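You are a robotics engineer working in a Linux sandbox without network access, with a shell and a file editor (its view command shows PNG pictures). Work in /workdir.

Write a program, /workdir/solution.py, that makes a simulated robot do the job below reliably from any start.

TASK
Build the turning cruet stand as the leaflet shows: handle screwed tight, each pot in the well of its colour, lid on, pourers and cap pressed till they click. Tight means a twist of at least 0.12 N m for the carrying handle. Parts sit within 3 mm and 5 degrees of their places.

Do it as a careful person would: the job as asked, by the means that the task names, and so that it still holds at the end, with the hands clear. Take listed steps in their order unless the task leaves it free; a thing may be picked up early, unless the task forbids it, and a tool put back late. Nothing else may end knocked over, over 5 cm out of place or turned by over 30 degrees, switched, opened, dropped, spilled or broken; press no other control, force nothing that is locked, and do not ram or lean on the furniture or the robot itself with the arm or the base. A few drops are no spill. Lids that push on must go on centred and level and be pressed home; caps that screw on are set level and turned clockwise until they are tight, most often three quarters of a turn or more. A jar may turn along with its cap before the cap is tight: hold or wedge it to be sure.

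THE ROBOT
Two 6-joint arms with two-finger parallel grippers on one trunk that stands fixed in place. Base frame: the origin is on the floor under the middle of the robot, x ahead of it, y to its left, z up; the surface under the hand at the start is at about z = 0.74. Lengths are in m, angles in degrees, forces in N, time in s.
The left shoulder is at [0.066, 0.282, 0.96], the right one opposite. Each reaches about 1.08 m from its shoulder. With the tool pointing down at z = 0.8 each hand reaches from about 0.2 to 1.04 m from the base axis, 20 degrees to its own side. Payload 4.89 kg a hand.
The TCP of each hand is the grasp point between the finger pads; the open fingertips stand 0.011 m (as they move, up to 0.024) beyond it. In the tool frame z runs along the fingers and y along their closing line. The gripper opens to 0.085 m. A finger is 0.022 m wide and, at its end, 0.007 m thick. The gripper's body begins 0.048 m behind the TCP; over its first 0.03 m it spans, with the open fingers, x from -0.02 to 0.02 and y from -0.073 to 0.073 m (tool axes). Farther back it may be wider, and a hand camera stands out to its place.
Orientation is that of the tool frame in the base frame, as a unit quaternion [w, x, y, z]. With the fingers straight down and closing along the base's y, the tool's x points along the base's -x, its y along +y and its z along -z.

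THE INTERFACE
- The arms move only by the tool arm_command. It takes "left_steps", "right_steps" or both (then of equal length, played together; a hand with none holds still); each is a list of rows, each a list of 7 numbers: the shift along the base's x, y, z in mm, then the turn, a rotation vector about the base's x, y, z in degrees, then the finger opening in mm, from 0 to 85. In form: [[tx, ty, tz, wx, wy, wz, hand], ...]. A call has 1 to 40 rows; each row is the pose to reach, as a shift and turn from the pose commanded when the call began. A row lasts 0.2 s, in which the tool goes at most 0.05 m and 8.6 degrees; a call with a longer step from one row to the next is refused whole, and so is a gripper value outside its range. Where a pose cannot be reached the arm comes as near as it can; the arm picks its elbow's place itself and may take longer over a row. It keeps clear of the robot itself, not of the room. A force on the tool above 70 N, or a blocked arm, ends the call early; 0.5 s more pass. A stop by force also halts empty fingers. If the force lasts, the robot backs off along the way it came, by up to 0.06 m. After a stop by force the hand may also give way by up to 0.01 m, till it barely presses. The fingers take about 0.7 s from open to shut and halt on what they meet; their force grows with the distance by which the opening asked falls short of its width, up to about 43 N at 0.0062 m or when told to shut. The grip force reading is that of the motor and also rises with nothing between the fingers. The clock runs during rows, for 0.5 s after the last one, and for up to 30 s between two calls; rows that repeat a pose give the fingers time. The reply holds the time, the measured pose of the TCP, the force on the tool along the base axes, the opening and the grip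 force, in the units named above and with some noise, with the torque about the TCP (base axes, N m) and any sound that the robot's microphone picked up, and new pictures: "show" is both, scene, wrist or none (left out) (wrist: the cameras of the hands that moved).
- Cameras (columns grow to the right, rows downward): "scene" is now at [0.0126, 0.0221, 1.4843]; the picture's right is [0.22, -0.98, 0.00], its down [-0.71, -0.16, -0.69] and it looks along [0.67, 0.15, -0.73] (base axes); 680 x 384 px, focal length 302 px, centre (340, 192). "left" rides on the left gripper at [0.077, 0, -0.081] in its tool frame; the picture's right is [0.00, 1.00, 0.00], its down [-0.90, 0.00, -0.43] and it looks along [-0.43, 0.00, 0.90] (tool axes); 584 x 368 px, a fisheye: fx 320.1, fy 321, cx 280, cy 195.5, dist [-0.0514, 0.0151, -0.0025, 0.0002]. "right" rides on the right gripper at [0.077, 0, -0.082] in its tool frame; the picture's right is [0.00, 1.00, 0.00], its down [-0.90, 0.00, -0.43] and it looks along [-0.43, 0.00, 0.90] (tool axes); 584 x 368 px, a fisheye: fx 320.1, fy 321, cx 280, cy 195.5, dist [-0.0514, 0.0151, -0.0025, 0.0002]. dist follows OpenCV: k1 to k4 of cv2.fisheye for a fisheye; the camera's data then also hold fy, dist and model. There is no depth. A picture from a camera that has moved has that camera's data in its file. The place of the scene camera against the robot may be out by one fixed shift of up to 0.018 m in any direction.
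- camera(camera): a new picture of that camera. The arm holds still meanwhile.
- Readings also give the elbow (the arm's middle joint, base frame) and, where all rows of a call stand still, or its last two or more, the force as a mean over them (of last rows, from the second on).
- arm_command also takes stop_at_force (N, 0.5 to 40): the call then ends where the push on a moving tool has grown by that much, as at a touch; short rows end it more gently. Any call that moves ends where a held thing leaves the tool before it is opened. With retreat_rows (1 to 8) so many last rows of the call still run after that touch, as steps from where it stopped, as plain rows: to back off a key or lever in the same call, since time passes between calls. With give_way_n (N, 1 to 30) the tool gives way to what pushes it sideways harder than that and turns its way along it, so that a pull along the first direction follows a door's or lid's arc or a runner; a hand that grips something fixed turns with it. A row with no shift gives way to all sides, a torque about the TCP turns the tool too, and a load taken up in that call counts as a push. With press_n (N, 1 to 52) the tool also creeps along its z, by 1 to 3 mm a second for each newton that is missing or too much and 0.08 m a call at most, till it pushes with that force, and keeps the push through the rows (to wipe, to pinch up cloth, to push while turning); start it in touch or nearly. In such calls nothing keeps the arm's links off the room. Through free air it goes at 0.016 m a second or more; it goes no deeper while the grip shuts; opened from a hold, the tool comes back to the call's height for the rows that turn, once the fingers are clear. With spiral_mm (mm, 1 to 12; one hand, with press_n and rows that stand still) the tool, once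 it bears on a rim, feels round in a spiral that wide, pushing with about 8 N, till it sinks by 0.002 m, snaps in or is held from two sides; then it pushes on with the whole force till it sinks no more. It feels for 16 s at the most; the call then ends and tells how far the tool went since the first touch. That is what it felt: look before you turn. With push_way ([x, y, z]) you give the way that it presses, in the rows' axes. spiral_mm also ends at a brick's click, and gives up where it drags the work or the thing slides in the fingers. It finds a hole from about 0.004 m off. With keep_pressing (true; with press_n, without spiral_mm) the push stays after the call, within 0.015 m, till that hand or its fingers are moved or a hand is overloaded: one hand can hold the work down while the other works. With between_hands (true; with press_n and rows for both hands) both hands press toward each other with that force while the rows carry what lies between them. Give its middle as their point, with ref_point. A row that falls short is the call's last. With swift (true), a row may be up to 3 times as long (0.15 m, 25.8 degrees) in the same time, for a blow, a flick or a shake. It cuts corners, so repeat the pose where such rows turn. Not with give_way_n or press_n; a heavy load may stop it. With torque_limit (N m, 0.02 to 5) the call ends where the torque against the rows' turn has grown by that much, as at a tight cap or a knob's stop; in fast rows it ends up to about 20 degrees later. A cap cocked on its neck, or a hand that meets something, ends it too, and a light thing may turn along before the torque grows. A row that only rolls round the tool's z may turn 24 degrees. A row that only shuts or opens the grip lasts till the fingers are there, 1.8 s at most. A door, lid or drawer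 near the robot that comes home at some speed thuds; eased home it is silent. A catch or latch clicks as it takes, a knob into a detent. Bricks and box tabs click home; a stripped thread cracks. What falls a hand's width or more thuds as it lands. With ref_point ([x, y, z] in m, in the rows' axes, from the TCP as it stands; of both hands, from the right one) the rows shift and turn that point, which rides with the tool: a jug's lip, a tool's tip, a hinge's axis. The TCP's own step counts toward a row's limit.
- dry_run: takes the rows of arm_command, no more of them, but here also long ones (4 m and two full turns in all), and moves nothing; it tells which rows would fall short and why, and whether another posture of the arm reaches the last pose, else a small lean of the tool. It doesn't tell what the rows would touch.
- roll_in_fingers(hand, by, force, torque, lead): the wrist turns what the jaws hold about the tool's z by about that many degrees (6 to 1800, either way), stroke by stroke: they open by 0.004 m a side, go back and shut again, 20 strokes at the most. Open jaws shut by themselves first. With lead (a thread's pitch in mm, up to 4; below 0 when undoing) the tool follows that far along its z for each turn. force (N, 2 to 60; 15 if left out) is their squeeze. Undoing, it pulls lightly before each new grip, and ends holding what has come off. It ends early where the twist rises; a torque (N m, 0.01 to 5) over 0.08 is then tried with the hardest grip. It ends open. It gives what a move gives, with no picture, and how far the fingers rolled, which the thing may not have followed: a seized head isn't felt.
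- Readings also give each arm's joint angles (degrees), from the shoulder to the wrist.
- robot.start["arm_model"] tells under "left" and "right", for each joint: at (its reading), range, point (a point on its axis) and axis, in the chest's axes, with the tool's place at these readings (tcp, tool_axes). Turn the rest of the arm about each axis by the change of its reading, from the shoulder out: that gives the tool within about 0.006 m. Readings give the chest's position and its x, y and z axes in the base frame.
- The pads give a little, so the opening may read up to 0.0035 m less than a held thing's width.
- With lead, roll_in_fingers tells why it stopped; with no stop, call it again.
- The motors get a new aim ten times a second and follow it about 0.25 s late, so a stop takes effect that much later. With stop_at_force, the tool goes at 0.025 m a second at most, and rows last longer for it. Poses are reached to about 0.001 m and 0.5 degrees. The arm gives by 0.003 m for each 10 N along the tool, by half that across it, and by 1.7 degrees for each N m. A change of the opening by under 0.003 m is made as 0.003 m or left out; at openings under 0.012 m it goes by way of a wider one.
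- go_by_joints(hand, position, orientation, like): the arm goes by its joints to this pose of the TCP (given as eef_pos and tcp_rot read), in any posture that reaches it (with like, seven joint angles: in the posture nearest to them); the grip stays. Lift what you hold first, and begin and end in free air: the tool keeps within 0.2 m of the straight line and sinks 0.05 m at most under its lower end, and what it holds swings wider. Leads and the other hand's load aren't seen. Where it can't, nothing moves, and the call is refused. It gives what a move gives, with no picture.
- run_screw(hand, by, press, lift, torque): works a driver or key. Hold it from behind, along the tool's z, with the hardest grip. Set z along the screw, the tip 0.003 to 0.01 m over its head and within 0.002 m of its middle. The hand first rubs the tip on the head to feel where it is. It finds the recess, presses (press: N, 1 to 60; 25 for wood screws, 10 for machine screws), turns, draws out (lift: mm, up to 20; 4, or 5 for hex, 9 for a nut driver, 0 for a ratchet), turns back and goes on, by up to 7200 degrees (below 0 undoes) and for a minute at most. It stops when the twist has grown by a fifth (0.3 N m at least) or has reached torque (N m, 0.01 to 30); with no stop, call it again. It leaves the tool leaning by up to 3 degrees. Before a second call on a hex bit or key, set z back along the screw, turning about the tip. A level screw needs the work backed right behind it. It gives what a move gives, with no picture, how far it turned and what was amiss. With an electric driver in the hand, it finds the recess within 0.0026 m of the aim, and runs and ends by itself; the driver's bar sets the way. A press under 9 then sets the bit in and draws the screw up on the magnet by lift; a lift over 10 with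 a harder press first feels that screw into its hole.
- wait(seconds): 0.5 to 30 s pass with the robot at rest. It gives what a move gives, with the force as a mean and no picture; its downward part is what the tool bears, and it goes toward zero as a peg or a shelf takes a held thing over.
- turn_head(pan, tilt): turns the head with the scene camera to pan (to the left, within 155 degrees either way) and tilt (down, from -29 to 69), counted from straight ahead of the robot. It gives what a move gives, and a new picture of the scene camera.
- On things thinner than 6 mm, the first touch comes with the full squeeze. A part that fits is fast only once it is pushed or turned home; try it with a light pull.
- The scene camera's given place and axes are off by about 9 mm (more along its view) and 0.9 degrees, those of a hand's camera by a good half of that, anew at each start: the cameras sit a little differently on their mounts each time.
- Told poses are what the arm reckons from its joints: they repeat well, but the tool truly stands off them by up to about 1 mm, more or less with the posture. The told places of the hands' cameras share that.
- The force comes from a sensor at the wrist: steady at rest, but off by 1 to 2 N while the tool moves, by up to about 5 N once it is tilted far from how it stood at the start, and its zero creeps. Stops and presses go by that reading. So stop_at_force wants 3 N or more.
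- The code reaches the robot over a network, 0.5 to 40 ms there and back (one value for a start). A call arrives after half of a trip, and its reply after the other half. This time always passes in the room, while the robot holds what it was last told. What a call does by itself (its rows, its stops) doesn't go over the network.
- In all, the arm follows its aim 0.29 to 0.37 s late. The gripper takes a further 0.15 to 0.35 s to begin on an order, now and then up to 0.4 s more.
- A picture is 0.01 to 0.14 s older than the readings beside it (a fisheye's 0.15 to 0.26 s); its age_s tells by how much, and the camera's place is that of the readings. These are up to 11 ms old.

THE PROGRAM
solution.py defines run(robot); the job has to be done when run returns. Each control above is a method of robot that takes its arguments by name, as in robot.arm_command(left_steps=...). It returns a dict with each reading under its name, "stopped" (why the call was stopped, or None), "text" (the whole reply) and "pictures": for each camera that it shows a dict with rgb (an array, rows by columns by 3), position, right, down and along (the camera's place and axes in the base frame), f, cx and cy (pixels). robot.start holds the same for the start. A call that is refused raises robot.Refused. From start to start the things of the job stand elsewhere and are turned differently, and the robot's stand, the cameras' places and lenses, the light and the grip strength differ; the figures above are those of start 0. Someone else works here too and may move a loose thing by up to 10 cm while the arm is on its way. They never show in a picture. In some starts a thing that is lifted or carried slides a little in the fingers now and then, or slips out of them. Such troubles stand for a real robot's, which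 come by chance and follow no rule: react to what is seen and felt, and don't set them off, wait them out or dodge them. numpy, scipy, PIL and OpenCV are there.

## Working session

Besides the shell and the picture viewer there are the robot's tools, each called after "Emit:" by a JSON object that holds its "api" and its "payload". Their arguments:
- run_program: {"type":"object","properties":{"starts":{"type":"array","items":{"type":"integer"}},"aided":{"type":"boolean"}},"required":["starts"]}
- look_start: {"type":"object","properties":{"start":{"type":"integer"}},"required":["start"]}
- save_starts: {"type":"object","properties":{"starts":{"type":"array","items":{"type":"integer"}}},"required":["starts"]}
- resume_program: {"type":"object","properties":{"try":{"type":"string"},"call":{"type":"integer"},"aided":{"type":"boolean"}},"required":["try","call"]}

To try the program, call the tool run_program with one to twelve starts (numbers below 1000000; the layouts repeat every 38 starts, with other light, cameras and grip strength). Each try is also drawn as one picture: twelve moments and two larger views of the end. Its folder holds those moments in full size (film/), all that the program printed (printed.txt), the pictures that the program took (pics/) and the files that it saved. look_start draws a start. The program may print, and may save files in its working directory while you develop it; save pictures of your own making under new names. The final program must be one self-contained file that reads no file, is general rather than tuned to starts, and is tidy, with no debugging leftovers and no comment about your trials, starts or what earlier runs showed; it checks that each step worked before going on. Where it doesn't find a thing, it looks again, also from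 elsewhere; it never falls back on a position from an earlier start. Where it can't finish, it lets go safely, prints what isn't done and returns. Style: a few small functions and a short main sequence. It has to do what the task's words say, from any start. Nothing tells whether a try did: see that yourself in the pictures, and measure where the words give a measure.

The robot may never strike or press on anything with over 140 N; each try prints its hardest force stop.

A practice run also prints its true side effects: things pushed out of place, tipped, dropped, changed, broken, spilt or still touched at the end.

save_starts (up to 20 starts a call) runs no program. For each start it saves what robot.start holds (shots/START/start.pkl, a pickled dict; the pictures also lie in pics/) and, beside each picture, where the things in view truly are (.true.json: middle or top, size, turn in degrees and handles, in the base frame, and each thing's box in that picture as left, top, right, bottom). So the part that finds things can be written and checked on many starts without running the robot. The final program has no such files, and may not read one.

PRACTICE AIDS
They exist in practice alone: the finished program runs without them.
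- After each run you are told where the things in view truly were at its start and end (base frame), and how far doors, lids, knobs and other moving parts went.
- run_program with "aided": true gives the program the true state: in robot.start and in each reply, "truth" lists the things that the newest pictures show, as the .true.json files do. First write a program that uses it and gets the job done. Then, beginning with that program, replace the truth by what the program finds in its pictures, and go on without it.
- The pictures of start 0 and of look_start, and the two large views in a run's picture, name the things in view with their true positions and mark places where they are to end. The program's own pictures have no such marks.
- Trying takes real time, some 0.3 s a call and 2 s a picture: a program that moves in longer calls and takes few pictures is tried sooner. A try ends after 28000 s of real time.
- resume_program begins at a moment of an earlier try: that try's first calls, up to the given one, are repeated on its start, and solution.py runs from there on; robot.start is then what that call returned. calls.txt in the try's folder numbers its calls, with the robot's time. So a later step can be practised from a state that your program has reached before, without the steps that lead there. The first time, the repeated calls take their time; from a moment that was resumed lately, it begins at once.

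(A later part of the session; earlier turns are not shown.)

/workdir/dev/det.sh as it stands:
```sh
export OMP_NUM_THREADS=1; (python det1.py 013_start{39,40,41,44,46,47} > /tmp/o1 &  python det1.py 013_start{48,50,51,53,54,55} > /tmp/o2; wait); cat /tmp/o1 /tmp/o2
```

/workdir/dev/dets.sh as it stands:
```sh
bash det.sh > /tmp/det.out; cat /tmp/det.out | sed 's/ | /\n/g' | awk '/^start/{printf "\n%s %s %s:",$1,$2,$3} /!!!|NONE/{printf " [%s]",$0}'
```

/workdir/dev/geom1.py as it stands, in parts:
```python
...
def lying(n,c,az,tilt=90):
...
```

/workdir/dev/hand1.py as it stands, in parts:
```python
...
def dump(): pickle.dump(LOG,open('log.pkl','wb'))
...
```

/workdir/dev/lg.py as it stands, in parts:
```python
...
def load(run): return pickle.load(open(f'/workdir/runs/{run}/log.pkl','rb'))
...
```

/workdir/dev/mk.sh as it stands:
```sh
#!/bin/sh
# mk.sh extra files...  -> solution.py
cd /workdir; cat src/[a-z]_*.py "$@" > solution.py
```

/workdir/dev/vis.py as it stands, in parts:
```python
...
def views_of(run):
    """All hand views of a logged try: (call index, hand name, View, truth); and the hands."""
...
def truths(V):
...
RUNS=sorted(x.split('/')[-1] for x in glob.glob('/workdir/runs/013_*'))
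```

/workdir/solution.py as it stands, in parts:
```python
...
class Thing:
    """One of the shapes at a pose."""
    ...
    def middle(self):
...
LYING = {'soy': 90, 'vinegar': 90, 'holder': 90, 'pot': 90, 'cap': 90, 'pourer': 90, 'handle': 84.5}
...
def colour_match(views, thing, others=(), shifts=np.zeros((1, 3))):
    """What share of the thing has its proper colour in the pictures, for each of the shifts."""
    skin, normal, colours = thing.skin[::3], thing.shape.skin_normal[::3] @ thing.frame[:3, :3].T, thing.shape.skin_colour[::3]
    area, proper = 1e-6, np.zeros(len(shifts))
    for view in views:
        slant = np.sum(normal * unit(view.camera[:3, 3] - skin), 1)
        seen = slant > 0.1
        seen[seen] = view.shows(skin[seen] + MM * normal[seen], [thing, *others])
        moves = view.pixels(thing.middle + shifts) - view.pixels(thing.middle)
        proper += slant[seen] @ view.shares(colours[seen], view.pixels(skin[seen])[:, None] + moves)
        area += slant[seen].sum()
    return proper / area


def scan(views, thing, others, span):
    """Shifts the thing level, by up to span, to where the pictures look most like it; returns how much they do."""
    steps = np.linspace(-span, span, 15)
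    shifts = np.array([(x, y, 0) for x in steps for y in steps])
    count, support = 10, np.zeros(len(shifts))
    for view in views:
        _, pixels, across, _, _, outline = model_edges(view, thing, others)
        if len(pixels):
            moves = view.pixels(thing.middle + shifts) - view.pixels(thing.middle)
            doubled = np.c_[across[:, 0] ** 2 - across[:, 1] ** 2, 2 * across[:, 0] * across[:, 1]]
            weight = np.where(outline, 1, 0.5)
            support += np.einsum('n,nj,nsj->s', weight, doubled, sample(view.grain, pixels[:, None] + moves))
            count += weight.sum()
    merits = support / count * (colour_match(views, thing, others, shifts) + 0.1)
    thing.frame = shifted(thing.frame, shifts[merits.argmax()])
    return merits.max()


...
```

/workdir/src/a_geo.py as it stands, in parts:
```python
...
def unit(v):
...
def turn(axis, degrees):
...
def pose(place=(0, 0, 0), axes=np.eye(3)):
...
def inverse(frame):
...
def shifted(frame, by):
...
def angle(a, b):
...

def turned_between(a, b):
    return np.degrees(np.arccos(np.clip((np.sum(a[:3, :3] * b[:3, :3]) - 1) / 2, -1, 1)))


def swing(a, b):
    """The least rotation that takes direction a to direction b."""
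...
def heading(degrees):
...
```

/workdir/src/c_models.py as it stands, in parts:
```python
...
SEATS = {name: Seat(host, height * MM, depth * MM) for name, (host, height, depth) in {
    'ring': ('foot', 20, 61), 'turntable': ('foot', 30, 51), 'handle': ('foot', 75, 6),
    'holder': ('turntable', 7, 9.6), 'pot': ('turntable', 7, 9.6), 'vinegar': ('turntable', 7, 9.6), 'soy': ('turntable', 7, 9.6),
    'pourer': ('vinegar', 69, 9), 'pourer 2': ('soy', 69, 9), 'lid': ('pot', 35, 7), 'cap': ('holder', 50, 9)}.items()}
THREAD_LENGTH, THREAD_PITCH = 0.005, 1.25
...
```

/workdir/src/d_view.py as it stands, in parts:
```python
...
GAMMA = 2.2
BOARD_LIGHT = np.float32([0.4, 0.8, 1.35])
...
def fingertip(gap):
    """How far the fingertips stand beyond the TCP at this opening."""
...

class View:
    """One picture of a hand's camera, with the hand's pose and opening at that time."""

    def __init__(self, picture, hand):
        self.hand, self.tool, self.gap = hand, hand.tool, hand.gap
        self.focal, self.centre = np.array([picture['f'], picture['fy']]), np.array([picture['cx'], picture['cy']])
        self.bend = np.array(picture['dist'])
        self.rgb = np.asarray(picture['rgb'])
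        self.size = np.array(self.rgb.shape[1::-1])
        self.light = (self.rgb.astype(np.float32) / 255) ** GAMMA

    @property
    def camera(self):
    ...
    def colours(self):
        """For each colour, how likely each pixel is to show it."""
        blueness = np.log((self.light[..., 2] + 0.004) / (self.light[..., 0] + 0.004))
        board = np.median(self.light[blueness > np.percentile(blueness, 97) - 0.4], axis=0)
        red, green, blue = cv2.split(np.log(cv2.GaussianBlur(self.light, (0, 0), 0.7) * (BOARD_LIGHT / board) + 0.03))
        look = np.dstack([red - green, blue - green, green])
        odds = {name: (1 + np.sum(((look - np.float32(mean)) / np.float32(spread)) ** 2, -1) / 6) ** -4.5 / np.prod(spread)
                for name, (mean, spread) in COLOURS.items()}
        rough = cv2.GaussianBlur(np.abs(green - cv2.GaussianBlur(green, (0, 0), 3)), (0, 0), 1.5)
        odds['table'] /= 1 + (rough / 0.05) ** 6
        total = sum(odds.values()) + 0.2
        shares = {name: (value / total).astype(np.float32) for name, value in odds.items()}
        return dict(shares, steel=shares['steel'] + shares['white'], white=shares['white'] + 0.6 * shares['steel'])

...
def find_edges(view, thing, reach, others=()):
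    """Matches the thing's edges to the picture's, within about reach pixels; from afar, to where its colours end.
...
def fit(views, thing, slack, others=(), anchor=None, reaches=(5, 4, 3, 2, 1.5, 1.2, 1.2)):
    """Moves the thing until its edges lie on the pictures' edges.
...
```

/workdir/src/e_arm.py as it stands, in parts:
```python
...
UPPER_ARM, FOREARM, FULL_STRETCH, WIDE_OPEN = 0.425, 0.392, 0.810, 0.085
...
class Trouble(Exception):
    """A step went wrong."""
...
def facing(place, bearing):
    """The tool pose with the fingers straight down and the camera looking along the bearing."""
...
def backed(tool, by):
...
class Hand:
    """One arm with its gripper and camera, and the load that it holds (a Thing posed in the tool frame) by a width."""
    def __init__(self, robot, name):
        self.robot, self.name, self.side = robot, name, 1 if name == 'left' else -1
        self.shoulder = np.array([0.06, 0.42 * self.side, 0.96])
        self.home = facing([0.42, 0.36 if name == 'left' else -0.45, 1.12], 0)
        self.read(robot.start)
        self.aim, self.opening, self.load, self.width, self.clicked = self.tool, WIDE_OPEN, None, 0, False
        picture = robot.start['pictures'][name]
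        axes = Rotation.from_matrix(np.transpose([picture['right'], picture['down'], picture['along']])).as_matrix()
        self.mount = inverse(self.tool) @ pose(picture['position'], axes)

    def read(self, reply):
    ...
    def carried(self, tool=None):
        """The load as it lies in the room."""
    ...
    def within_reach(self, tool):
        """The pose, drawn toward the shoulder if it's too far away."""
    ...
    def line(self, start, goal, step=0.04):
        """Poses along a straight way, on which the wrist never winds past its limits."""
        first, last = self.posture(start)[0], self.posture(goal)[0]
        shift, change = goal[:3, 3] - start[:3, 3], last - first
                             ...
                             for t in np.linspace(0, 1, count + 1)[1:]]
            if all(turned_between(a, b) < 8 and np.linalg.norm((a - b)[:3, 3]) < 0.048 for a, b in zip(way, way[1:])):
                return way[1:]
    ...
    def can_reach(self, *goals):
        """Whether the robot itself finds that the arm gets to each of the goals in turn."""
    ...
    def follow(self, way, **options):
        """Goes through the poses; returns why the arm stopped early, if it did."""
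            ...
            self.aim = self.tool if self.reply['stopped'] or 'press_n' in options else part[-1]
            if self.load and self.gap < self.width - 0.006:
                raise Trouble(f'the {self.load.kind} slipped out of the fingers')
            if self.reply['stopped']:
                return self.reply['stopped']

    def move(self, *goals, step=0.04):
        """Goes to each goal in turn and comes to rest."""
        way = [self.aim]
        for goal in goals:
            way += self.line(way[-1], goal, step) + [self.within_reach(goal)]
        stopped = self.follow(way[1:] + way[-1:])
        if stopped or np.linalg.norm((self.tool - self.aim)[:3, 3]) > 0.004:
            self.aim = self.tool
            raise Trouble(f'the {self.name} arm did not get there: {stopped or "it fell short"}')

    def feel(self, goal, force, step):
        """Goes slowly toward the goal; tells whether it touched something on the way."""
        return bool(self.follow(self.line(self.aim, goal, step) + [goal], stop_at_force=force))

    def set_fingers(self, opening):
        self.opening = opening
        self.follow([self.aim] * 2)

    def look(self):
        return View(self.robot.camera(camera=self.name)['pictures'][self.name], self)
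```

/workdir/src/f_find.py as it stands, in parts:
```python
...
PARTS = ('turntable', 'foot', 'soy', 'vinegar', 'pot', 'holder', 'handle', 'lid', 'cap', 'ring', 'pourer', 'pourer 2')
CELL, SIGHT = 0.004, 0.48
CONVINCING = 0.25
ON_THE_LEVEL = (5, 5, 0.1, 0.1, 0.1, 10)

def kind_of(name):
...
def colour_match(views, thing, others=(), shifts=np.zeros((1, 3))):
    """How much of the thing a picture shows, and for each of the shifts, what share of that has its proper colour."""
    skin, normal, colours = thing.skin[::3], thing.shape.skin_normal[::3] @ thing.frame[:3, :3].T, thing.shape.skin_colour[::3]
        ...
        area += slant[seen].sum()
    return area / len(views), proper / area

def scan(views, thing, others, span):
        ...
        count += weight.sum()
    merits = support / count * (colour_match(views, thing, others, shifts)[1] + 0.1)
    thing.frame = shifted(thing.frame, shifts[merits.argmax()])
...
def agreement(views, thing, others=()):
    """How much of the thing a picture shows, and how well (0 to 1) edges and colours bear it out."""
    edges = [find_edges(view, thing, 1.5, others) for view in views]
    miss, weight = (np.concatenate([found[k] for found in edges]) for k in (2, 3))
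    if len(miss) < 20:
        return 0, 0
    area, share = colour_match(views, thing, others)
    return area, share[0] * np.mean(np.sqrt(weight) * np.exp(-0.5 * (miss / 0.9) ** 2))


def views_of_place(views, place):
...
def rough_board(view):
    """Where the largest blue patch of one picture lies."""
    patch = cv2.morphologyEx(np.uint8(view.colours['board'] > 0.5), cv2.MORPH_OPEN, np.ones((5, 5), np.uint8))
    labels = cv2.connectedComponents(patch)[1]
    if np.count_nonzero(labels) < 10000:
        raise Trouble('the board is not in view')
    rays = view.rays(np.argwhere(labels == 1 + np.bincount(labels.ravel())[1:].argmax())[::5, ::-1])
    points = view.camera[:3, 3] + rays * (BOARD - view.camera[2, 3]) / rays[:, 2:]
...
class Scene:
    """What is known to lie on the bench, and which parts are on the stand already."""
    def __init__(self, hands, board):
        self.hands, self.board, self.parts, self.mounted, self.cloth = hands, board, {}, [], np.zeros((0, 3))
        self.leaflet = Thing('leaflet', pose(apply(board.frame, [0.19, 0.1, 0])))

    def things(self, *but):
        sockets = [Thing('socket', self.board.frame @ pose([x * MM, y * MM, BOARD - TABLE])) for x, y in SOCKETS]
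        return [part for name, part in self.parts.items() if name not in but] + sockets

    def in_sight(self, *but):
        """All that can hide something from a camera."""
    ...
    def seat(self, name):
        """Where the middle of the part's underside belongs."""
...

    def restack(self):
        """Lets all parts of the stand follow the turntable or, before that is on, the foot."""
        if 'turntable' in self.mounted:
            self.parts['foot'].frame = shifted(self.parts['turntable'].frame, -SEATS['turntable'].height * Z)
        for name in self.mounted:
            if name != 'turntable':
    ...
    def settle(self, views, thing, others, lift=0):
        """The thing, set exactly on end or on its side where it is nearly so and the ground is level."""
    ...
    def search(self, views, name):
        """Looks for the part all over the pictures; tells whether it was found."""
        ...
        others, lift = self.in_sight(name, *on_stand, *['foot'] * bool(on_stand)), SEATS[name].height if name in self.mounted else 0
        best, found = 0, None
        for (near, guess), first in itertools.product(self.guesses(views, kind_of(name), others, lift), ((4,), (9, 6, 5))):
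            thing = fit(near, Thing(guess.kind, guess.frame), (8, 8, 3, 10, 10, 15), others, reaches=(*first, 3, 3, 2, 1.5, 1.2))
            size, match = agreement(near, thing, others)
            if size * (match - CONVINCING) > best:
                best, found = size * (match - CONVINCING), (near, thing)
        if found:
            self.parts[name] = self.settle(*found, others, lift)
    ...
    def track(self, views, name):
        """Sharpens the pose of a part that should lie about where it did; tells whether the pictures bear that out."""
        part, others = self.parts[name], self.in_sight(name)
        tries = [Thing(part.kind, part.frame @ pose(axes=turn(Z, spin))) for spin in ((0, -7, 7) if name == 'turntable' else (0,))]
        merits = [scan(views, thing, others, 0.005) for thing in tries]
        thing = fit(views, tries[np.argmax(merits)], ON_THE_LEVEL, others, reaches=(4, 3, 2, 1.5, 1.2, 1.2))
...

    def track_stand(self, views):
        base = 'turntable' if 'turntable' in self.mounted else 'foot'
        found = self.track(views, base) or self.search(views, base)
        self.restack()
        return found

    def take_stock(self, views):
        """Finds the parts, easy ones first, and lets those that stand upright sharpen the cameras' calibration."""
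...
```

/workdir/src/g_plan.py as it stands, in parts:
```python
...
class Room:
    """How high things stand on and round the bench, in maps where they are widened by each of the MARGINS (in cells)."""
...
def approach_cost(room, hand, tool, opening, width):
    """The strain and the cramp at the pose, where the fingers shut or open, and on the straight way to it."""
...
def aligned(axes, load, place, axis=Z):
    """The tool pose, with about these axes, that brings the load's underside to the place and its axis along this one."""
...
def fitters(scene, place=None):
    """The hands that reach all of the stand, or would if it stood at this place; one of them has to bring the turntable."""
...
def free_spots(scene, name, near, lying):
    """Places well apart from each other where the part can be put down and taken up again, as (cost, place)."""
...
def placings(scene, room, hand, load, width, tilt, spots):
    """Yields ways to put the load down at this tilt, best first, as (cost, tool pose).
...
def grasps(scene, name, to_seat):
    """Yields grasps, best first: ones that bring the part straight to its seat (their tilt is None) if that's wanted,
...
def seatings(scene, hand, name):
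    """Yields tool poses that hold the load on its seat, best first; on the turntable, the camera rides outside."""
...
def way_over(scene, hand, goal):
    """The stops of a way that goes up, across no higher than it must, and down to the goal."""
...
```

```bash
cd /workdir; python - <<'E'
import re
def sub(f,a,b):
    s=open(f).read(); assert s.count(a)==1,(f,a,s.count(a)); open(f,'w').write(s.replace(a,b))
f='src/d_view.py'
sub(f,"""        self.light = (self.rgb.astype(np.float32) / 255) ** GAMMA
""","""        self.light = (self.rgb.astype(np.float32) / 255) ** GAMMA
        self.board_light = hand.board_light = board_light(self.light[::2, ::2], hand.board_light)
""")
sub(f,"""        blueness = np.log((self.light[..., 2] + 0.004) / (self.light[..., 0] + 0.004))
        board = np.median(self.light[blueness > np.percentile(blueness, 97) - 0.4], axis=0)
        red, green, blue = cv2.split(np.log(cv2.GaussianBlur(self.light, (0, 0), 0.7) * (BOARD_LIGHT / board) + 0.03))
""","""        red, green, blue = cv2.split(np.log(cv2.GaussianBlur(self.light, (0, 0), 0.7) * (BOARD_LIGHT / self.board_light) + 0.03))
""")
sub(f,'''class View:
''','''def board_light(light, last):
    """The board's colour in a picture or, if that hardly shows it, the one last seen."""
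    blueness = np.log((light[..., 2] + 0.004) / (light[..., 0] + 0.004))
    bluest = np.median(light[blueness > np.percentile(blueness, 97) - 0.4], axis=0) + 1e-4
    return bluest if bluest[2] / bluest[0] > 0.6 * last[2] / last[0] else last


class View:
''')
f='src/e_arm.py'
sub(f,"""        self.mount = inverse(self.tool) @ pose(picture['position'], axes)
""","""        self.mount, self.board_light = inverse(self.tool) @ pose(picture['position'], axes), np.ones(3, np.float32)
""")
s=open(f).read(); i=s.index("            if self.load and self.gap < self.width - 0.006:")
s=s[:i]+'''            if self.load and self.gap < self.width - 0.006:
                self.load = None
                raise Trouble('a part slipped out of the fingers')
            if self.reply['stopped']:
                return self.reply['stopped']

    def move(self, *goals, step=0.04):
        """Goes to each goal in turn and comes to rest; where the arm has given way, it makes that good."""
        for allowed in (0.0015, 0.004):
            way = [self.aim]
            for goal in goals:
                way += self.line(way[-1], goal, step) + [self.within_reach(goal)]
            if stopped := self.follow(way[1:] + way[-1:]):
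                raise Trouble(f'the {self.name} arm was stopped: {stopped}')
            if distance(self.tool, self.aim) < allowed and turned_between(self.tool, self.aim) < 800 * allowed:
                return
            self.aim, goals = self.tool, goals[-1:]
        raise Trouble(f'the {self.name} arm fell short')

    def feel(self, start, shift, force, step):
        """Goes to the start and slowly on by the shift, until it touches something; returns how much of that was left."""
        goal = shifted(start, shift)
        if not self.follow(self.line(self.aim, start, 0.005) + [start] + self.line(start, goal, step) + [goal], stop_at_force=force):
            return 0
        left = (goal - self.tool)[:3, 3] @ unit(shift)
        self.aim = shifted(goal, -left * unit(shift))
        return left

    def set_fingers(self, opening):
        self.opening = opening
        self.follow([self.aim] * 2)

    def look(self):
        return View(self.robot.camera(camera=self.name)['pictures'][self.name], self)
'''
s=s.replace("np.linalg.norm((a - b)[:3, 3]) < 0.048","distance(a, b) < 0.048")
open(f,'w').write(s)
f='src/a_geo.py'
sub(f,'''def turned_between(a, b):''','''def distance(a, b):
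    return np.linalg.norm(a[:3, 3] - b[:3, 3])


def turned_between(a, b):''')
f='src/f_find.py'
sub(f,'''        self.hands, self.board, self.parts, self.mounted, self.cloth = hands, board, {}, [], np.zeros((0, 3))
''','''        self.hands, self.board, self.cloth = hands, board, np.zeros((0, 3))
        self.parts, self.mounted, self.held = {}, [], None
''')
sub(f,"if name not in but] + sockets","if name not in (*but, self.held)] + sockets")
sub(f,'''        if 'turntable' in self.mounted:
            self.parts['foot'].frame = shifted(self.parts['turntable'].frame, -SEATS['turntable'].height * Z)
''','''        if 'turntable' in self.mounted and self.off_seat('turntable', self.parts['turntable']) > 0.003:
            self.parts['foot'].frame = shifted(self.parts['turntable'].frame, -SEATS['turntable'].height * Z)
''')
sub(f,'''    def restack(self):''','''    def off_seat(self, name, part):
        return np.linalg.norm(part.frame[:3, 3] - self.seat(name))

    def restack(self):''')
sub(f,'''        part, others = self.parts[name], self.in_sight(name)
        tries =''','''        part, others = self.parts[name], self.in_sight(name)
        views = views_of_place(views, part.middle) if len(views) > 1 else views
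        tries =''')
sub(f,'''    def track_stand(self, views):
        base = 'turntable' if 'turntable' in self.mounted else 'foot'
        found = self.track(views, base) or self.search(views, base)
        self.restack()
        return found
''','''    def locate(self, views, name):
        return name in self.parts and self.track(views, name) or self.search(views, name)

    def locate_stand(self, views):
        if not self.locate(views, 'turntable' if 'turntable' in self.mounted else 'foot'):
            raise Trouble('the stand is not to be seen')
        self.restack()

    def locate_load(self, view, hand):
        """Finds how the load lies in the fingers, where it may have slid or swung."""
        others, pads, tries = self.things(), backed(view.tool, 0.008 - fingertip(hand.width)), []
        for slide, swung in itertools.product((0, 0.005, 0.01, -0.005), (0, 12, -12)):
            guess = shifted(pads @ pose(axes=turn(Y, swung)) @ inverse(pads) @ hand.carried().frame, -slide * Z)
            thing = fit([view], Thing(hand.load.kind, guess), IN_THE_FINGERS, others, pads, (4, 3, 2, 1.5, 1.2, 1.2))
            tries.append((agreement([view], thing, others)[1] + 0.03 * (not tries), thing))
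        match, thing = max(tries, key=lambda entry: entry[0])
        if match < CONVINCING:
            raise Trouble(f'the {thing.kind} does not lie in the fingers as it should')
        hand.load = Thing(thing.kind, inverse(view.tool) @ thing.frame)
''')
sub(f,"ON_THE_LEVEL = (5, 5, 0.1, 0.1, 0.1, 10)","ON_THE_LEVEL, IN_THE_FINGERS = (5, 5, 0.1, 0.1, 0.1, 10), (3, 0.3, 3, 0.5, 4, 5)")
sub(f,"    return area / len(views), proper / area","    return area / max(len(views), 1), proper / area")
sub(f,'''    edges = [find_edges(view, thing, 1.5, others) for view in views]
    miss, weight = (np.concatenate([found[k] for found in edges]) for k in (2, 3))
''','''    edges = [find_edges(view, thing, 1.5, others) for view in views]
    miss, weight = (np.concatenate([[], *(found[k] for found in edges)]) for k in (2, 3))
''')
E
cat > src/h_work.py <<'E'


# ---------------------------------------------------------------- getting about and looking

CLEAR = 0.96
# Where each hand takes its pictures of the bench: how far left of the board's middle, and along which bearing.
LOOKOUTS = {'left': ((0.1, 90), (0.32, 90), (0.36, -90), (0.12, -90)), 'right': ((-0.12, -90), (-0.34, -90), (-0.38, 90), (-0.14, 90))}


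def rise(hand):
    if hand.aim[2, 3] < CLEAR - 0.005:
        hand.move(shifted(hand.aim, (CLEAR - hand.aim[2, 3]) * Z))


def park(scene, hand):
    if distance(hand.aim, hand.home) > 0.01:
        hand.move(*way_over(scene, hand, hand.home))


def travel(scene, hand, goal):
    """Parks the other hand and brings this one to the goal, over all that stands between."""
    park(scene, next(other for other in scene.hands if other is not hand))
    hand.move(*way_over(scene, hand, goal))


def survey(scene, ahead=0):
    """Pictures of the whole bench, taken along a line so far ahead of the board's middle."""
    views = []
    for hand in scene.hands:
        hand.opening = WIDE_OPEN
        for aside, bearing in LOOKOUTS[hand.name]:
            travel(scene, hand, facing([*(scene.board.middle[:2] + [ahead, aside]), CLEAR], bearing))
            views.append(hand.look())
    return views


def first_look(left, right):
    """Finds the board, from several places if need be, and then all that lies on and round it."""
    right.move(right.home)
    for place in ((0.5, 0.15, 1.12), (0.45, 0.3, 1.2), (0.6, 0, 1.2)):
        left.move(facing(place, 0))
        if board := rough_board(left.look()):
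            scene = Scene([left, right], board)
            scene.take_stock(survey(scene))
            return scene
    raise Trouble('the board is not to be seen')


def look_again(scene, wanted):
    """Finds the stand and the loose parts anew, from further places while the wanted ones are missing."""
    views = []
    for ahead in (0, -0.16, 0.08):
        views += survey(scene, ahead)
        scene.locate_stand(views)
        scene.locate_loose(views)
        if all(name in scene.parts for name in wanted):
            return


# ---------------------------------------------------------------- taking parts and putting them down

def reachable(hand, tools):
    """The first of the tool poses that the robot itself finds within reach."""
    for tool in itertools.islice(tools, 30):
        if hand.can_reach(backed(tool, APPROACH), tool):
            return tool
    raise Trouble(f'the {hand.name} hand finds no place for its load')


def best_grasp(scene, name, to_seat):
    options = itertools.islice(grasps(scene, name, to_seat), 30)
    return next((grasp for grasp in options if grasp.hand.can_reach(backed(grasp.tool, APPROACH), grasp.tool)), None)


def pick(scene, name, grasp):
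    """Goes to the part, sees whether it still lies there and grips it; if it has been moved, only finds it anew."""
    hand, before = grasp.hand, scene.parts[name].frame
    hand.set_fingers(grasp.opening)
    travel(scene, hand, backed(grasp.tool, APPROACH))
    if not scene.locate([hand.look()], name):
        raise Trouble(f'the {name} is no longer where it was')
    tool = scene.parts[name].frame @ inverse(before) @ grasp.tool
    if (distance(tool, grasp.tool) > 0.006 or turned_between(tool, grasp.tool) > 12
            or approach_cost(Room(scene, name), hand, tool, grasp.opening, grasp.width) == np.inf):
        return rise(hand)
    if hand.feel(backed(tool, APPROACH), APPROACH * tool[:3, 2], 6, 0.005) > 0.003:
        raise Trouble(f'the fingers met something on their way to the {name}')
    hand.set_fingers(0)
    if not -0.0045 < hand.gap - grasp.width < 0.003:
        hand.set_fingers(grasp.opening)
        raise Trouble(f'the fingers did not shut on the {name} as they should')
    hand.load, hand.width, scene.held = Thing(kind_of(name), inverse(hand.aim) @ scene.parts[name].frame), grasp.width, name


def carry(scene, hand, goal):
    """Brings the load to the goal and sees how it lies in the fingers there; returns that picture."""
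    hand.move(shifted(hand.aim, 0.02 * Z), step=0.01)
    travel(scene, hand, goal)
    view = hand.look()
    scene.locate_load(view, hand)
    return view


def let_go(scene, hand, spare):
    """Opens the fingers and draws them back; returns a picture of the part."""
    scene.parts[scene.held], scene.held, hand.load = hand.carried(), None, None
    hand.set_fingers(hand.width + spare)
    hand.move(backed(hand.aim, APPROACH), step=0.02)
    view = hand.look()
    rise(hand)
    return view


def put_down(scene, hand, name, tilt):
    """Puts the load down gently at a free place, standing or lying."""
    spots = free_spots(scene, name, hand.carried().middle, bool(tilt))
    tool = reachable(hand, (tool for _, tool in placings(scene, Room(scene), hand, hand.load, hand.width, tilt, spots)))
    planned = hand.carried(tool)
    carry(scene, hand, shifted(tool, HOVER * Z))
    tool = aligned(tool[:3, :3], hand.load, planned.frame[:3, 3], planned.axis)
    hand.feel(shifted(tool, 0.006 * Z), -0.01 * Z, 4, 0.002)
    view = let_go(scene, hand, 0.016)
    scene.parts[name] = scene.settle([view], scene.parts[name], scene.things(name))
    if not scene.locate([view], name):
        raise Trouble(f'the {name} did not stay where it was put')


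# ---------------------------------------------------------------- building the stand

HOVER = 0.015
FEELERS = [0 * X, 0 * X] + [radius * heading(bearing) for radius in (0.0016, 0.003) for bearing in (0, 180, 60, 240, 120, 300)]
CLICKING, TWIST = ('pourer', 'cap'), 0.2


def sight_seat(scene, view, name):
    """Sharpens the place of the part's seat, unless the part hides it."""
    if name != 'turntable':
        scene.locate_stand([view])
        scene.track([view], SEATS[name].host)


def hover_over_seat(scene, hand, name):
    for _ in range(3):
        tool = reachable(hand, seatings(scene, hand, name))
        sight_seat(scene, carry(scene, hand, shifted(tool, (SEATS[name].depth + HOVER) * Z)), name)
        if distance(aligned(tool[:3, :3], hand.load, scene.seat(name)), tool) < 0.012:
            return
    raise Trouble(f'the seat of the {name} does not keep still')


def insert(scene, hand, name):
    """Lowers the load onto its seat; where it catches on the rim, looks again and then feels round about."""
    depth = SEATS[name].depth
    hover_over_seat(scene, hand, name)
    for count, offset in enumerate(FEELERS):
        tool = aligned(hand.aim[:3, :3], hand.load, scene.seat(name) + offset)
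        hand.feel(shifted(tool, (depth + 0.005) * Z), -(depth + 0.009) * Z, 4, 0.003)
        if hand.carried().frame[2, 3] < scene.seat(name)[2] + 0.003:
            return
        hand.move(shifted(tool, (depth + 0.008) * Z), step=0.01)
        if count % 3 == 0:
            view = hand.look()
            scene.locate_load(view, hand)
            sight_seat(scene, view, name)
    raise Trouble(f'the {name} does not go onto its seat')


def press_home(hand, name):
    for force in (14, 22, 30, 38, 46, 52):
        if not hand.clicked:
            hand.follow([hand.aim] * 5, press_n=force)
    if not hand.clicked:
        raise Trouble(f'the {name} does not click')


def screw_tight(hand):
    for _ in range(4):
        hand.read(hand.robot.roll_in_fingers(hand=hand.name, by=720, force=25, torque=TWIST, lead=THREAD_PITCH))
        hand.aim = hand.tool
        if 'torque asked for' in (hand.reply['stopped'] or ''):
            return
    raise Trouble('the handle does not get tight')


def mount(scene, hand, name):
    """Puts the load on its seat, makes it fast and sees that it sits there."""
    hand.clicked = False
    if scene.off_seat(name, hand.carried()) > 0.004:
        insert(scene, hand, name)
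    if kind_of(name) in CLICKING:
        press_home(hand, name)
    if name == 'handle':
        screw_tight(hand)
    view = let_go(scene, hand, 0.012)
    scene.confirm([view], name)


def move_part(scene, name, to_seat):
    """Takes the part once, to its seat or to a better place; if it's hemmed in, moves its nearest neighbour instead."""
    loose = [other for other in scene.loose() if other != 'foot' or name == 'foot']
    for other in sorted(loose, key=lambda other: np.linalg.norm(scene.parts[other].middle - scene.parts[name].middle))[:3]:
        if grasp := best_grasp(scene, other, to_seat and other == name):
            pick(scene, other, grasp)
            if grasp.hand.load and grasp.tilt is None:
                mount(scene, grasp.hand, other)
            elif grasp.hand.load:
                put_down(scene, grasp.hand, other, grasp.tilt)
            return
    raise Trouble(f'there is no way to grip the {name}')


def work_on(scene, name):
    """Makes one move toward mounting the part: the foot must stand level and in reach, with room for the turntable."""
    if any(needed not in scene.parts for needed in ('foot', 'turntable', name)):
        raise Trouble('a part is missing')
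    foot = scene.parts['foot']
    crowding = [other for other in scene.loose() if other not in ('foot', 'ring', 'turntable')
                and np.linalg.norm((scene.parts[other].middle - foot.middle)[:2]) < 0.14]
    if not scene.mounted and (foot.tilt > 2 or not fitters(scene)):
        move_part(scene, 'foot', False)
    elif name == 'turntable' and crowding:
        move_part(scene, crowding[0], False)
    else:
        move_part(scene, name, True)


def come_clear(scene):
    """After trouble, puts down what a hand still holds and lifts the hands."""
    for hand in scene.hands:
        if hand.load:
            lean = angle(hand.load.axis, -Z)
            put_down(scene, hand, scene.held, LYING.get(hand.load.kind, 0) if lean > 67 else 0)
        elif hand.aim[2, 3] < CLEAR - 0.005:
            hand.move(backed(hand.aim, APPROACH), step=0.02)
            rise(hand)
    scene.held = None


def build(scene, robot):
    for name in SEATS:
        for _ in range(12):
            try:
                work_on(scene, name)
            except (Trouble, robot.Refused) as trouble:
                print(f'{name}: {trouble}')
                come_clear(scene)
                look_again(scene, ('foot', 'turntable', name))
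            if name in scene.mounted:
                break
        else:
            raise Trouble(f'the {name} could not be mounted')


def run(robot):
    hands, scene = [Hand(robot, 'left'), Hand(robot, 'right')], None
    try:
        scene = first_look(*hands)
        build(scene, robot)
        for hand in hands:
            park(scene, hand)
    except (Trouble, robot.Refused) as trouble:
        print(f'Stopped: {trouble}')
    missing = [name for name in SEATS if not scene or name not in scene.mounted]
    print('Not done: ' + ', '.join(missing) if missing else 'The cruet stand is built.')
E
python - <<'E'
def sub(f,a,b):
    s=open(f).read(); assert s.count(a)==1,(f,a,s.count(a)); open(f,'w').write(s.replace(a,b))
f='/workdir/src/f_find.py'
sub(f,'''    if np.count_nonzero(labels) < 10000:
        raise Trouble('the board is not in view')
''','''    if np.count_nonzero(labels) < 10000:
        return None
''')
sub(f,'"""Where the largest blue patch of one picture lies."""','"""Where the largest blue patch of one picture lies, if it has one."""')
sub(f,'''    def in_sight(self, *but):''','''    def loose(self):
        return [name for name in self.parts if name not in self.mounted and (name != 'foot' or not self.mounted)]

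    def in_sight(self, *but):''')
sub(f,'''    def locate_load(self''','''    def locate_loose(self, views):
        """Finds the loose parts where they were, or else anywhere on the bench, or else on their seats."""
        names = [name for name in PARTS if name not in (*self.mounted, 'foot')]
        lost = [name for name in names if name not in self.parts or not self.track(views, name)]
        for name in lost:
            self.parts.pop(name, None)
        for name in lost:
            if not self.search(views, name) and SEATS[name].host in ('foot', *self.mounted):
                self.parts[name] = Thing(kind_of(name), pose(self.seat(name)))
                if not self.track(views, name):
                    del self.parts[name]

    def confirm(self, views, name):
        """Counts the part as mounted if the pictures show it on its seat."""
        part = self.parts[name]
        self.mounted.append(name)
        part.frame = pose([*part.frame[:2, 3], self.seat(name)[2]], swing(part.axis, Z) @ part.frame[:3, :3])
        if not self.track(views, name) or self.off_seat(name, self.parts[name]) > 0.005:
            self.mounted.remove(name)
            raise Trouble(f'the {name} is not on its seat')
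        self.restack()

    def locate_load(self''')
E
cat > dev/trace.py <<'E'


# ---- development trace
def _mm(x): return np.round(np.array(x)*1000,1).tolist()
_LAST={}
def _t(h): return f"[{len(h.robot.log)-1} t{max(x.reply['time_s'] for x in _LAST.get('hands',[h])):.0f}]"
def _true(view,thing):
    ts=[t for t in getattr(view,'truth',None) or [] if _NAME.get(t['name'])==thing.kind]
    if not ts: return ''
    t=min(ts,key=lambda t:np.linalg.norm(thing.middle-t['centre']))
    return f" err{_mm(thing.middle-t['centre'])}/{thing.tilt-t['tilt']:.0f}"
_NAME={'iron foot':'foot','bearing ring':'ring','bamboo turntable':'turntable','soy sauce cruet':'soy','vinegar cruet':'vinegar','chilli pot':'pot','chilli pot lid':'lid','toothpick holder':'holder','carrying handle':'handle','steel pourer':'pourer','toothpick cap':'cap'}
def _look(self):
    d=self.robot.camera(camera=self.name); v=View(d['pictures'][self.name],self); v.truth=d.get('truth'); v.k=len(self.robot.log)-1; return v
Hand.look=_look
def _wrap(owner,name,after):
    f=getattr(owner,name) if owner else globals()[name]
    def g(*a,**k):
        r=f(*a,**k); after(r,*a,**k); return r
    if owner: setattr(owner,name,g)
    else: globals()[name]=g
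_OUT=open('trace.txt','w',buffering=1)
def _p(*a): print(*a,file=_OUT)
def _stock(r,S,V):
    _LAST['hands']=S.hands
    _p('stock',' '.join(f"{n}:{_mm(p.middle)}/{p.tilt:.0f}"+next((e for e in (_true(v,p) for v in V) if e),'') for n,p in S.parts.items()),'missing',[n for n in PARTS if n not in S.parts])
_wrap(Scene,'take_stock',_stock); _wrap(Scene,'locate_loose',_stock)
def _track(r,S,V,n):
    if len(V)==1: _p('  track',n,V[0].k,r,'%.0f %.2f'%agreement(V,S.parts[n],S.in_sight(n)),_mm(S.parts[n].middle),_true(V[0],S.parts[n]))
_wrap(Scene,'track',_track)
_wrap(Scene,'search',lambda r,S,V,n: len(V)==1 and _p('  search',n,V[0].k,r,r and (_mm(S.parts[n].middle),round(S.parts[n].tilt),_true(V[0],S.parts[n]))))
_ll=Scene.locate_load
def _load(S,v,h):
    b=h.load; _ll(S,v,h); _p('  load',v.k,'%.0f %.2f'%agreement([v],h.carried(),S.things()),'moved',_mm(h.load.middle-b.middle),'%.1f'%angle(h.load.axis,b.axis),_true(v,h.carried()))
Scene.locate_load=_load
_wrap(None,'best_grasp',lambda g,S,n,to: _p(_t(S.hands[0]),'grasp',n,g and f"{g.hand.name} slant {angle(g.tool[:3,2],-Z):.0f} lean {angle(g.tool[:3,2],-S.parts[n].axis):.0f} open {_mm(g.opening)} w {_mm(g.width)} tilt {g.tilt}"))
_wrap(Hand,'feel',lambda r,h,*a: _p('  feel',len(h.robot.log)-1,'left',_mm(r),'err',_mm((h.tool-h.aim)[:3,3]),'F',h.reply[h.name+'_force']))
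_wrap(Hand,'set_fingers',lambda r,h,o: o==0 and _p('  shut gap',_mm(h.gap),'err',_mm((h.tool-h.aim)[:3,3]),'F',h.reply[h.name+'_force']))
def _follow(r,h,way,**k):
    x=[l for l in h.reply['text'].split('\n') if 'heard' in l or 'short' in l]
    if x or 'press_n' in k or (r and 'stop_at_force' not in k): _p('  call',len(h.robot.log)-1,k,r,x,_mm(h.tool[:3,3]),h.reply[h.name+'_force'])
_wrap(Hand,'follow',_follow)
_wrap(None,'screw_tight',lambda r,h: _p('  screwed',_mm(h.tool[:3,3]),[l for l in h.reply['text'].split('\n') if not l.startswith(('left','right','chest','head'))]))
_wrap(Hand,'can_reach',lambda r,h,*g: r or _p('  unreachable',h.robot.log[-1][2]['text'][:200]))
_ti=Trouble.__init__
def _tinit(s,*a): _ti(s,*a); _p('!! TROUBLE',*a)
Trouble.__init__=_tinit
E
sh dev/mk.sh dev/trace.py dev/logwrap.py; python -m pyflakes solution.py 2>/dev/null | head; python -c "import ast;ast.parse(open('/workdir/solution.py').read())"
```

```text
(no output)
```

```bash
cd /workdir/dev; cat > det1.py <<'E'
from vis import *
import time
def survey_offline(run):
    V,H=views_of(run); V=V[:9]
    S=Scene(list(H.values()),rough_board(V[0])); S.take_stock(V[1:])
    return V,H,S
if __name__=='__main__':
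  for run in sys.argv[1:] or RUNS:
    t0=time.time(); V,H,S=survey_offline(run); T=truths(V); o=[]
    for n in PARTS:
        f=S.parts.get(n)
        if f is None: o.append(f'{n}: NONE'); continue
        x=min((x for k,x in T.items() if k.startswith(kind_of(n))),key=lambda x:np.linalg.norm(f.middle-x['centre']))
        e=np.linalg.norm(f.middle-x['centre'])*1000; dt=angle(f.axis,Z)-x['tilt']
        o.append(f"{n[:4]} {e:.1f}/{dt:.0f} {agreement(views_of_place(V[1:],f.middle),f,S.things(n))[1]:.2f}"+('!!!' if e>3 or abs(dt)>8 else ''))
    print(run[4:],f'{time.time()-t0:.0f}s',len(S.cloth),' | '.join(o),flush=True)
E
bash dets.sh; echo; head -3 /tmp/det.out
```

```text
start39 31s 1979: [pot 0.9/180 0.53!!!]
start40 21s 2006: [pot 0.9/180 0.48!!!]
start41 23s 1998: [pot 0.2/180 0.56!!!]
start44 32s 1971: [pot 1.1/180 0.65!!!]
start46 31s 1922: [pot 1.1/131 0.65!!!]
start47 24s 1987: [pot 0.4/180 0.52!!!]
start48 28s 1888: [pot 0.2/180 0.54!!!]
start50 23s 1911: [pot 1.1/143 0.63!!!] [hold 7.0/180 0.52!!!]
start51 27s 1956: [pot 0.3/180 0.59!!!]
start53 20s 1959: [pot 1.8/129 0.66!!!]
start54 33s 1912: [pot 0.2/180 0.54!!!] [hold 7.0/180 0.48!!!]
start55 37s 1841: [pot 0.8/180 0.63!!!]
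start39 31s 1979 turn 0.7/0 0.49 | foot 0.6/0 0.61 | soy 0.5/0 0.49 | vine 1.0/0 0.77 | pot 0.9/180 0.53!!! | hold 0.4/0 0.70 | hand 0.7/1 0.50 | lid 0.5/0 0.68 | cap 0.7/0 0.75 | ring 0.2/0 0.73 | pour 0.8/0 0.50 | pour 0.8/-0 0.48
start40 21s 2006 turn 0.8/0 0.45 | foot 0.8/0 0.52 | soy 0.6/0 0.44 | vine 0.4/0 0.70 | pot 0.9/180 0.48!!! | hold 0.6/0 0.53 | hand 1.0/1 0.44 | lid 0.5/-3 0.53 | cap 0.7/0 0.63 | ring 1.2/2 0.35 | pour 0.7/0 0.44 | pour 1.2/0 0.43
start41 23s 1998 turn 0.9/0 0.47 | foot 0.6/0 0.60 | soy 0.5/0 0.47 | vine 0.9/0 0.80 | pot 0.2/180 0.56!!! | hold 0.6/0 0.55 | hand 0.4/1 0.52 | lid 0.4/0 0.67 | cap 0.8/-0 0.60 | ring 0.0/0 0.74 | pour 0.8/-0 0.62 | pour 0.7/-0 0.49
```

```bash
cd /workdir/dev; cat > det5.py <<'E'
from det1 import *
def stats(V,t,o):
    E=[find_edges(v,t,1.5,o) for v in V]; miss,w=(np.concatenate([e[k] for e in E]) for k in (2,3))
    a,s=colour_match(V,t,o); sup=np.sqrt(w)*np.exp(-.5*(miss/.9)**2)
    return len(miss)/len(V),sup.mean(),s[0],a
for run in sys.argv[1:]:
    V,H,S=survey_offline(run); T=truths(V); out=[]
    pickle.dump(({n:p.frame for n,p in S.parts.items()},{n:h.mount for n,h in H.items()},S.board.frame,S.leaflet.frame,S.cloth),open(f'/tmp/stock_{run}.pkl','wb'))
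    for n in ('pot','holder','cap'):
        p=S.parts[n]; near=views_of_place(V[1:],p.middle); o=S.things(n); r=[]
        for flip in (0,180):
            A=p.frame[:3,:3]@turn(X,flip); t=Thing(n,pose(p.middle-A@p.shape.middle,A)); fit(near,t,(3,3,3,5,5,5),o,reaches=(3,2,1.5,1.2))
            r.append((abs(t.tilt-T[n]['tilt'])>30 if abs(T[n]['tilt']-90)>20 else flip>0,stats(near,t,o)))
        r.sort(); out.append(f"{n}{T[n]['tilt']:.0f} "+' vs '.join('%.0f %.2f %.2f %.0f'%x for _,x in r))
    print(run[9:],' | '.join(out),flush=True)
E
export OMP_NUM_THREADS=1; (python det5.py 013_start{39,40,41,44,46,47} > /tmp/o1 &  python det5.py 013_start{48,50,51,53,54,55} > /tmp/o2; wait); cat /tmp/o1 /tmp/o2
```

```text
39 pot0 270 0.62 0.68 51 vs 114 0.80 0.66 46 | holder90 124 0.79 0.95 58 vs 235 0.50 0.75 58 | cap0 89 0.83 0.91 48 vs 160 0.53 0.94 55
40 pot0 233 0.63 0.64 47 vs 98 0.76 0.64 41 | holder0 169 0.63 0.84 38 vs 94 0.63 0.69 38 | cap0 88 0.77 0.87 48 vs 160 0.50 0.91 52
41 pot0 210 0.67 0.68 41 vs 91 0.81 0.70 38 | holder0 207 0.68 0.81 46 vs 106 0.72 0.69 46 | cap180 158 0.71 0.88 52 vs 90 0.72 0.84 48
44 pot0 262 0.66 0.74 54 vs 112 0.86 0.77 48 | holder0 204 0.58 0.84 42 vs 94 0.70 0.65 42 | cap0 88 0.81 0.91 48 vs 160 0.51 0.94 53
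46 pot23 220 0.70 0.78 45 vs 106 0.82 0.79 44 | holder90 92 0.72 0.85 41 vs 166 0.46 0.68 41 | cap0 58 0.88 0.85 31 vs 110 0.59 0.89 35
47 pot0 258 0.63 0.66 48 vs 108 0.81 0.66 44 | holder90 170 0.79 0.95 58 vs 178 0.56 0.87 58 | cap35 89 0.83 0.93 39 vs 144 0.60 0.93 41
48 pot0 262 0.64 0.70 49 vs 111 0.81 0.69 45 | holder0 189 0.60 0.82 40 vs 95 0.71 0.69 39 | cap180 146 0.69 0.91 50 vs 82 0.72 0.87 46
50 pot19 218 0.66 0.77 44 vs 97 0.81 0.77 41 | holder0 235 0.44 0.70 50 vs 118 0.76 0.68 51 | cap0 73 0.85 0.85 39 vs 134 0.55 0.90 43
51 pot0 221 0.68 0.73 43 vs 94 0.82 0.73 38 | holder0 234 0.65 0.75 45 vs 108 0.73 0.61 44 | cap0 88 0.85 0.91 47 vs 160 0.53 0.94 52
53 pot25 240 0.74 0.77 48 vs 117 0.86 0.77 48 | holder0 212 0.69 0.79 39 vs 98 0.79 0.62 38 | cap0 75 0.78 0.90 40 vs 140 0.49 0.94 46
54 pot0 272 0.62 0.73 50 vs 114 0.78 0.71 45 | holder0 207 0.43 0.73 46 vs 106 0.70 0.68 45 | cap0 84 0.80 0.89 44 vs 155 0.52 0.91 47
55 pot0 268 0.68 0.72 53 vs 114 0.87 0.73 47 | holder0 238 0.60 0.73 43 vs 112 0.68 0.60 43 | cap180 137 0.72 0.84 49 vs 80 0.52 0.74 43
```

```bash
cd /workdir; python - <<'E'
def sub(f,a,b):
    s=open(f).read(); assert s.count(a)==1,(f,a,s.count(a)); open(f,'w').write(s.replace(a,b))
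f='/workdir/src/f_find.py'
sub(f,'''"""How much of the thing a picture shows, and how well (0 to 1) edges and colours bear it out."""''','''"""The weight of the evidence for the thing, and how well (0 to 1) edges and colours bear it out."""''')
sub(f,'''    area, share = colour_match(views, thing, others)
    return area, share[0] * np.mean(np.sqrt(weight) * np.exp(-0.5 * (miss / 0.9) ** 2))
''','''    support = colour_match(views, thing, others)[0] * np.array([np.sqrt(weight) * np.exp(-0.5 * (miss / 0.9) ** 2), 1 + 0 * miss])
    return np.sum(support[0] - CHANCE * support[1]) / len(views), support[0].mean()
''')
sub(f,'''    support = colour_match(views, thing, others)[0] * np.array([np.sqrt(weight) * np.exp(-0.5 * (miss / 0.9) ** 2), 1 + 0 * miss])
    return np.sum(support[0] - CHANCE * support[1]) / len(views), support[0].mean()
''','''    share, support = colour_match(views, thing, others)[0], np.sqrt(weight) * np.exp(-0.5 * (miss / 0.9) ** 2)
    return share * np.sum(support - CHANCE) / len(views), share * support.mean()
''')
sub(f,"CONVINCING = 0.25","CONVINCING, CHANCE = 0.25, 0.37")
sub(f,'''    """How much of the thing a picture shows, and for each of the shifts, what share of that has its proper colour."""''','''    """For each of the shifts, what share of the thing shows its proper colour in the pictures."""''')
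sub(f,"    return area / max(len(views), 1), proper / area","    return proper / area")
sub(f,"(colour_match(views, thing, others, shifts)[1] + 0.1)","(colour_match(views, thing, others, shifts) + 0.1)")
sub(f,"        best, found = 0, None\n","        best, found = -np.inf, None\n")
sub(f,'''            size, match = agreement(near, thing, others)
            if size * (match - CONVINCING) > best:
                best, found = size * (match - CONVINCING), (near, thing)
''','''            evidence, match = agreement(near, thing, others)
            if match > CONVINCING and evidence > best:
                best, found = evidence, (near, thing)
''')
E
cd dev; bash dets.sh; echo; cd ..; sh dev/mk.sh dev/trace.py dev/logwrap.py
```

```text
start39 37s 1979:
start40 33s 2008:
start41 34s 1998:
start44 31s 1973:
start46 35s 1922:
start47 37s 1986:
start48 38s 1887:
start50 39s 1914:
start51 37s 1957:
start53 25s 1959:
start54 31s 1911:
start55 28s 1842:
```

Emit:
{"api": "run_program", "payload": {"starts": [24], "aided": true}}

```text
start 24: the program ran to its end; ended at 1807 s after 1094 calls; force stops 0; side effects: none; picture: runs/015_start24/film.png
truly, at the start (base frame, m): iron foot middle [0.675, 0.138, 0.793], turned -90.0 degrees; bearing ring middle [0.551, 0.121, 0.757], turned -119.0 degrees; bamboo turntable middle [0.629, 0.426, 0.772], turned 80.0 degrees; soy sauce cruet middle [0.693, 0.017, 0.791], turned 35.0 degrees; vinegar cruet middle [0.72, -0.157, 0.791], turned -85.0 degrees; chilli pot middle [0.558, -0.175, 0.773], turned -46.0 degrees; chilli pot lid middle [0.673, -0.219, 0.767], turned -87.0 degrees; toothpick holder middle [0.794, 0.16, 0.781], turned 121.0 degrees; carrying handle middle [0.488, 0.267, 0.765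], turned 106.0 degrees; steel pourer middle [0.662, -0.143, 0.764], turned -30.0 degrees; steel pourer middle [0.807, 0.1, 0.764], turned -48.0 degrees; toothpick cap middle [0.589, -0.052, 0.761], turned -157.0 degrees; blue board middle [0.645, 0.138, 0.753], turned -90.0 degrees; yellow t-shirt middle [0.616, -0.362, 0.752], its own corners (two of the hem, then the upper outer ends) [[0.491, -0.291, 0.742], [0.504, -0.288, 0.752], [0.592, -0.372, 0.756], [0.597, -0.388, 0.745]], the middle of its top edge [0.518, -0.433, 0.749], 25% lying open
truly, at the end (base frame, m): iron foot middle [0.675, 0.138, 0.793], turned -90.0 degrees; bamboo turntable middle [0.674, 0.138, 0.802], turned 50.0 degrees; soy sauce cruet middle [0.679, 0.083, 0.828], turned 152.0 degrees; vinegar cruet middle [0.731, 0.143, 0.828], turned 134.0 degrees; chilli pot middle [0.67, 0.193, 0.81], turned -166.0 degrees; chilli pot lid middle [0.684, -0.043, 0.767], turned -132.0 degrees; toothpick holder middle [0.619, 0.133, 0.819], turned 137.0 degrees; carrying handle middle [0.675, 0.138, 0.864], turned -167.0 degrees; steel pourer middle [0.731, 0.143, 0.876], turned 81.0 degrees; steel pourer middle [0.679, 0.083, 0.876], turned -58.0 degrees; toothpick cap middle [0.665, 0.317, 0.761], turned -58.0 degrees; blue board middle [0.645, 0.138, 0.753], turned -90.0 degrees; cruet stand leaflet middle [0.919, 0.438, 0.873], turned -90.0 degrees; yellow t-shirt middle [0.616, -0.362, 0.752], its own corners (two of the hem, then the upper outer ends) [[0.491, -0.291, 0.742], [0.504, -0.288, 0.752], [0.592, -0.372, 0.756], [0.597, -0.388, 0.745]], the middle of its top edge [0.518, -0.433, 0.749], 25% lying open
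lid: the lid does not go onto its seat
lid: the lid does not go onto its seat
lid: the lid does not go onto its seat
lid: the lid does not go onto its seat
lid: the lid does not go onto its seat
lid: the lid does not go onto its seat
lid: the lid does not go onto its seat
Stopped: the lid could not be mounted
Not done: lid, cap
calls 1094 cpu 180
```

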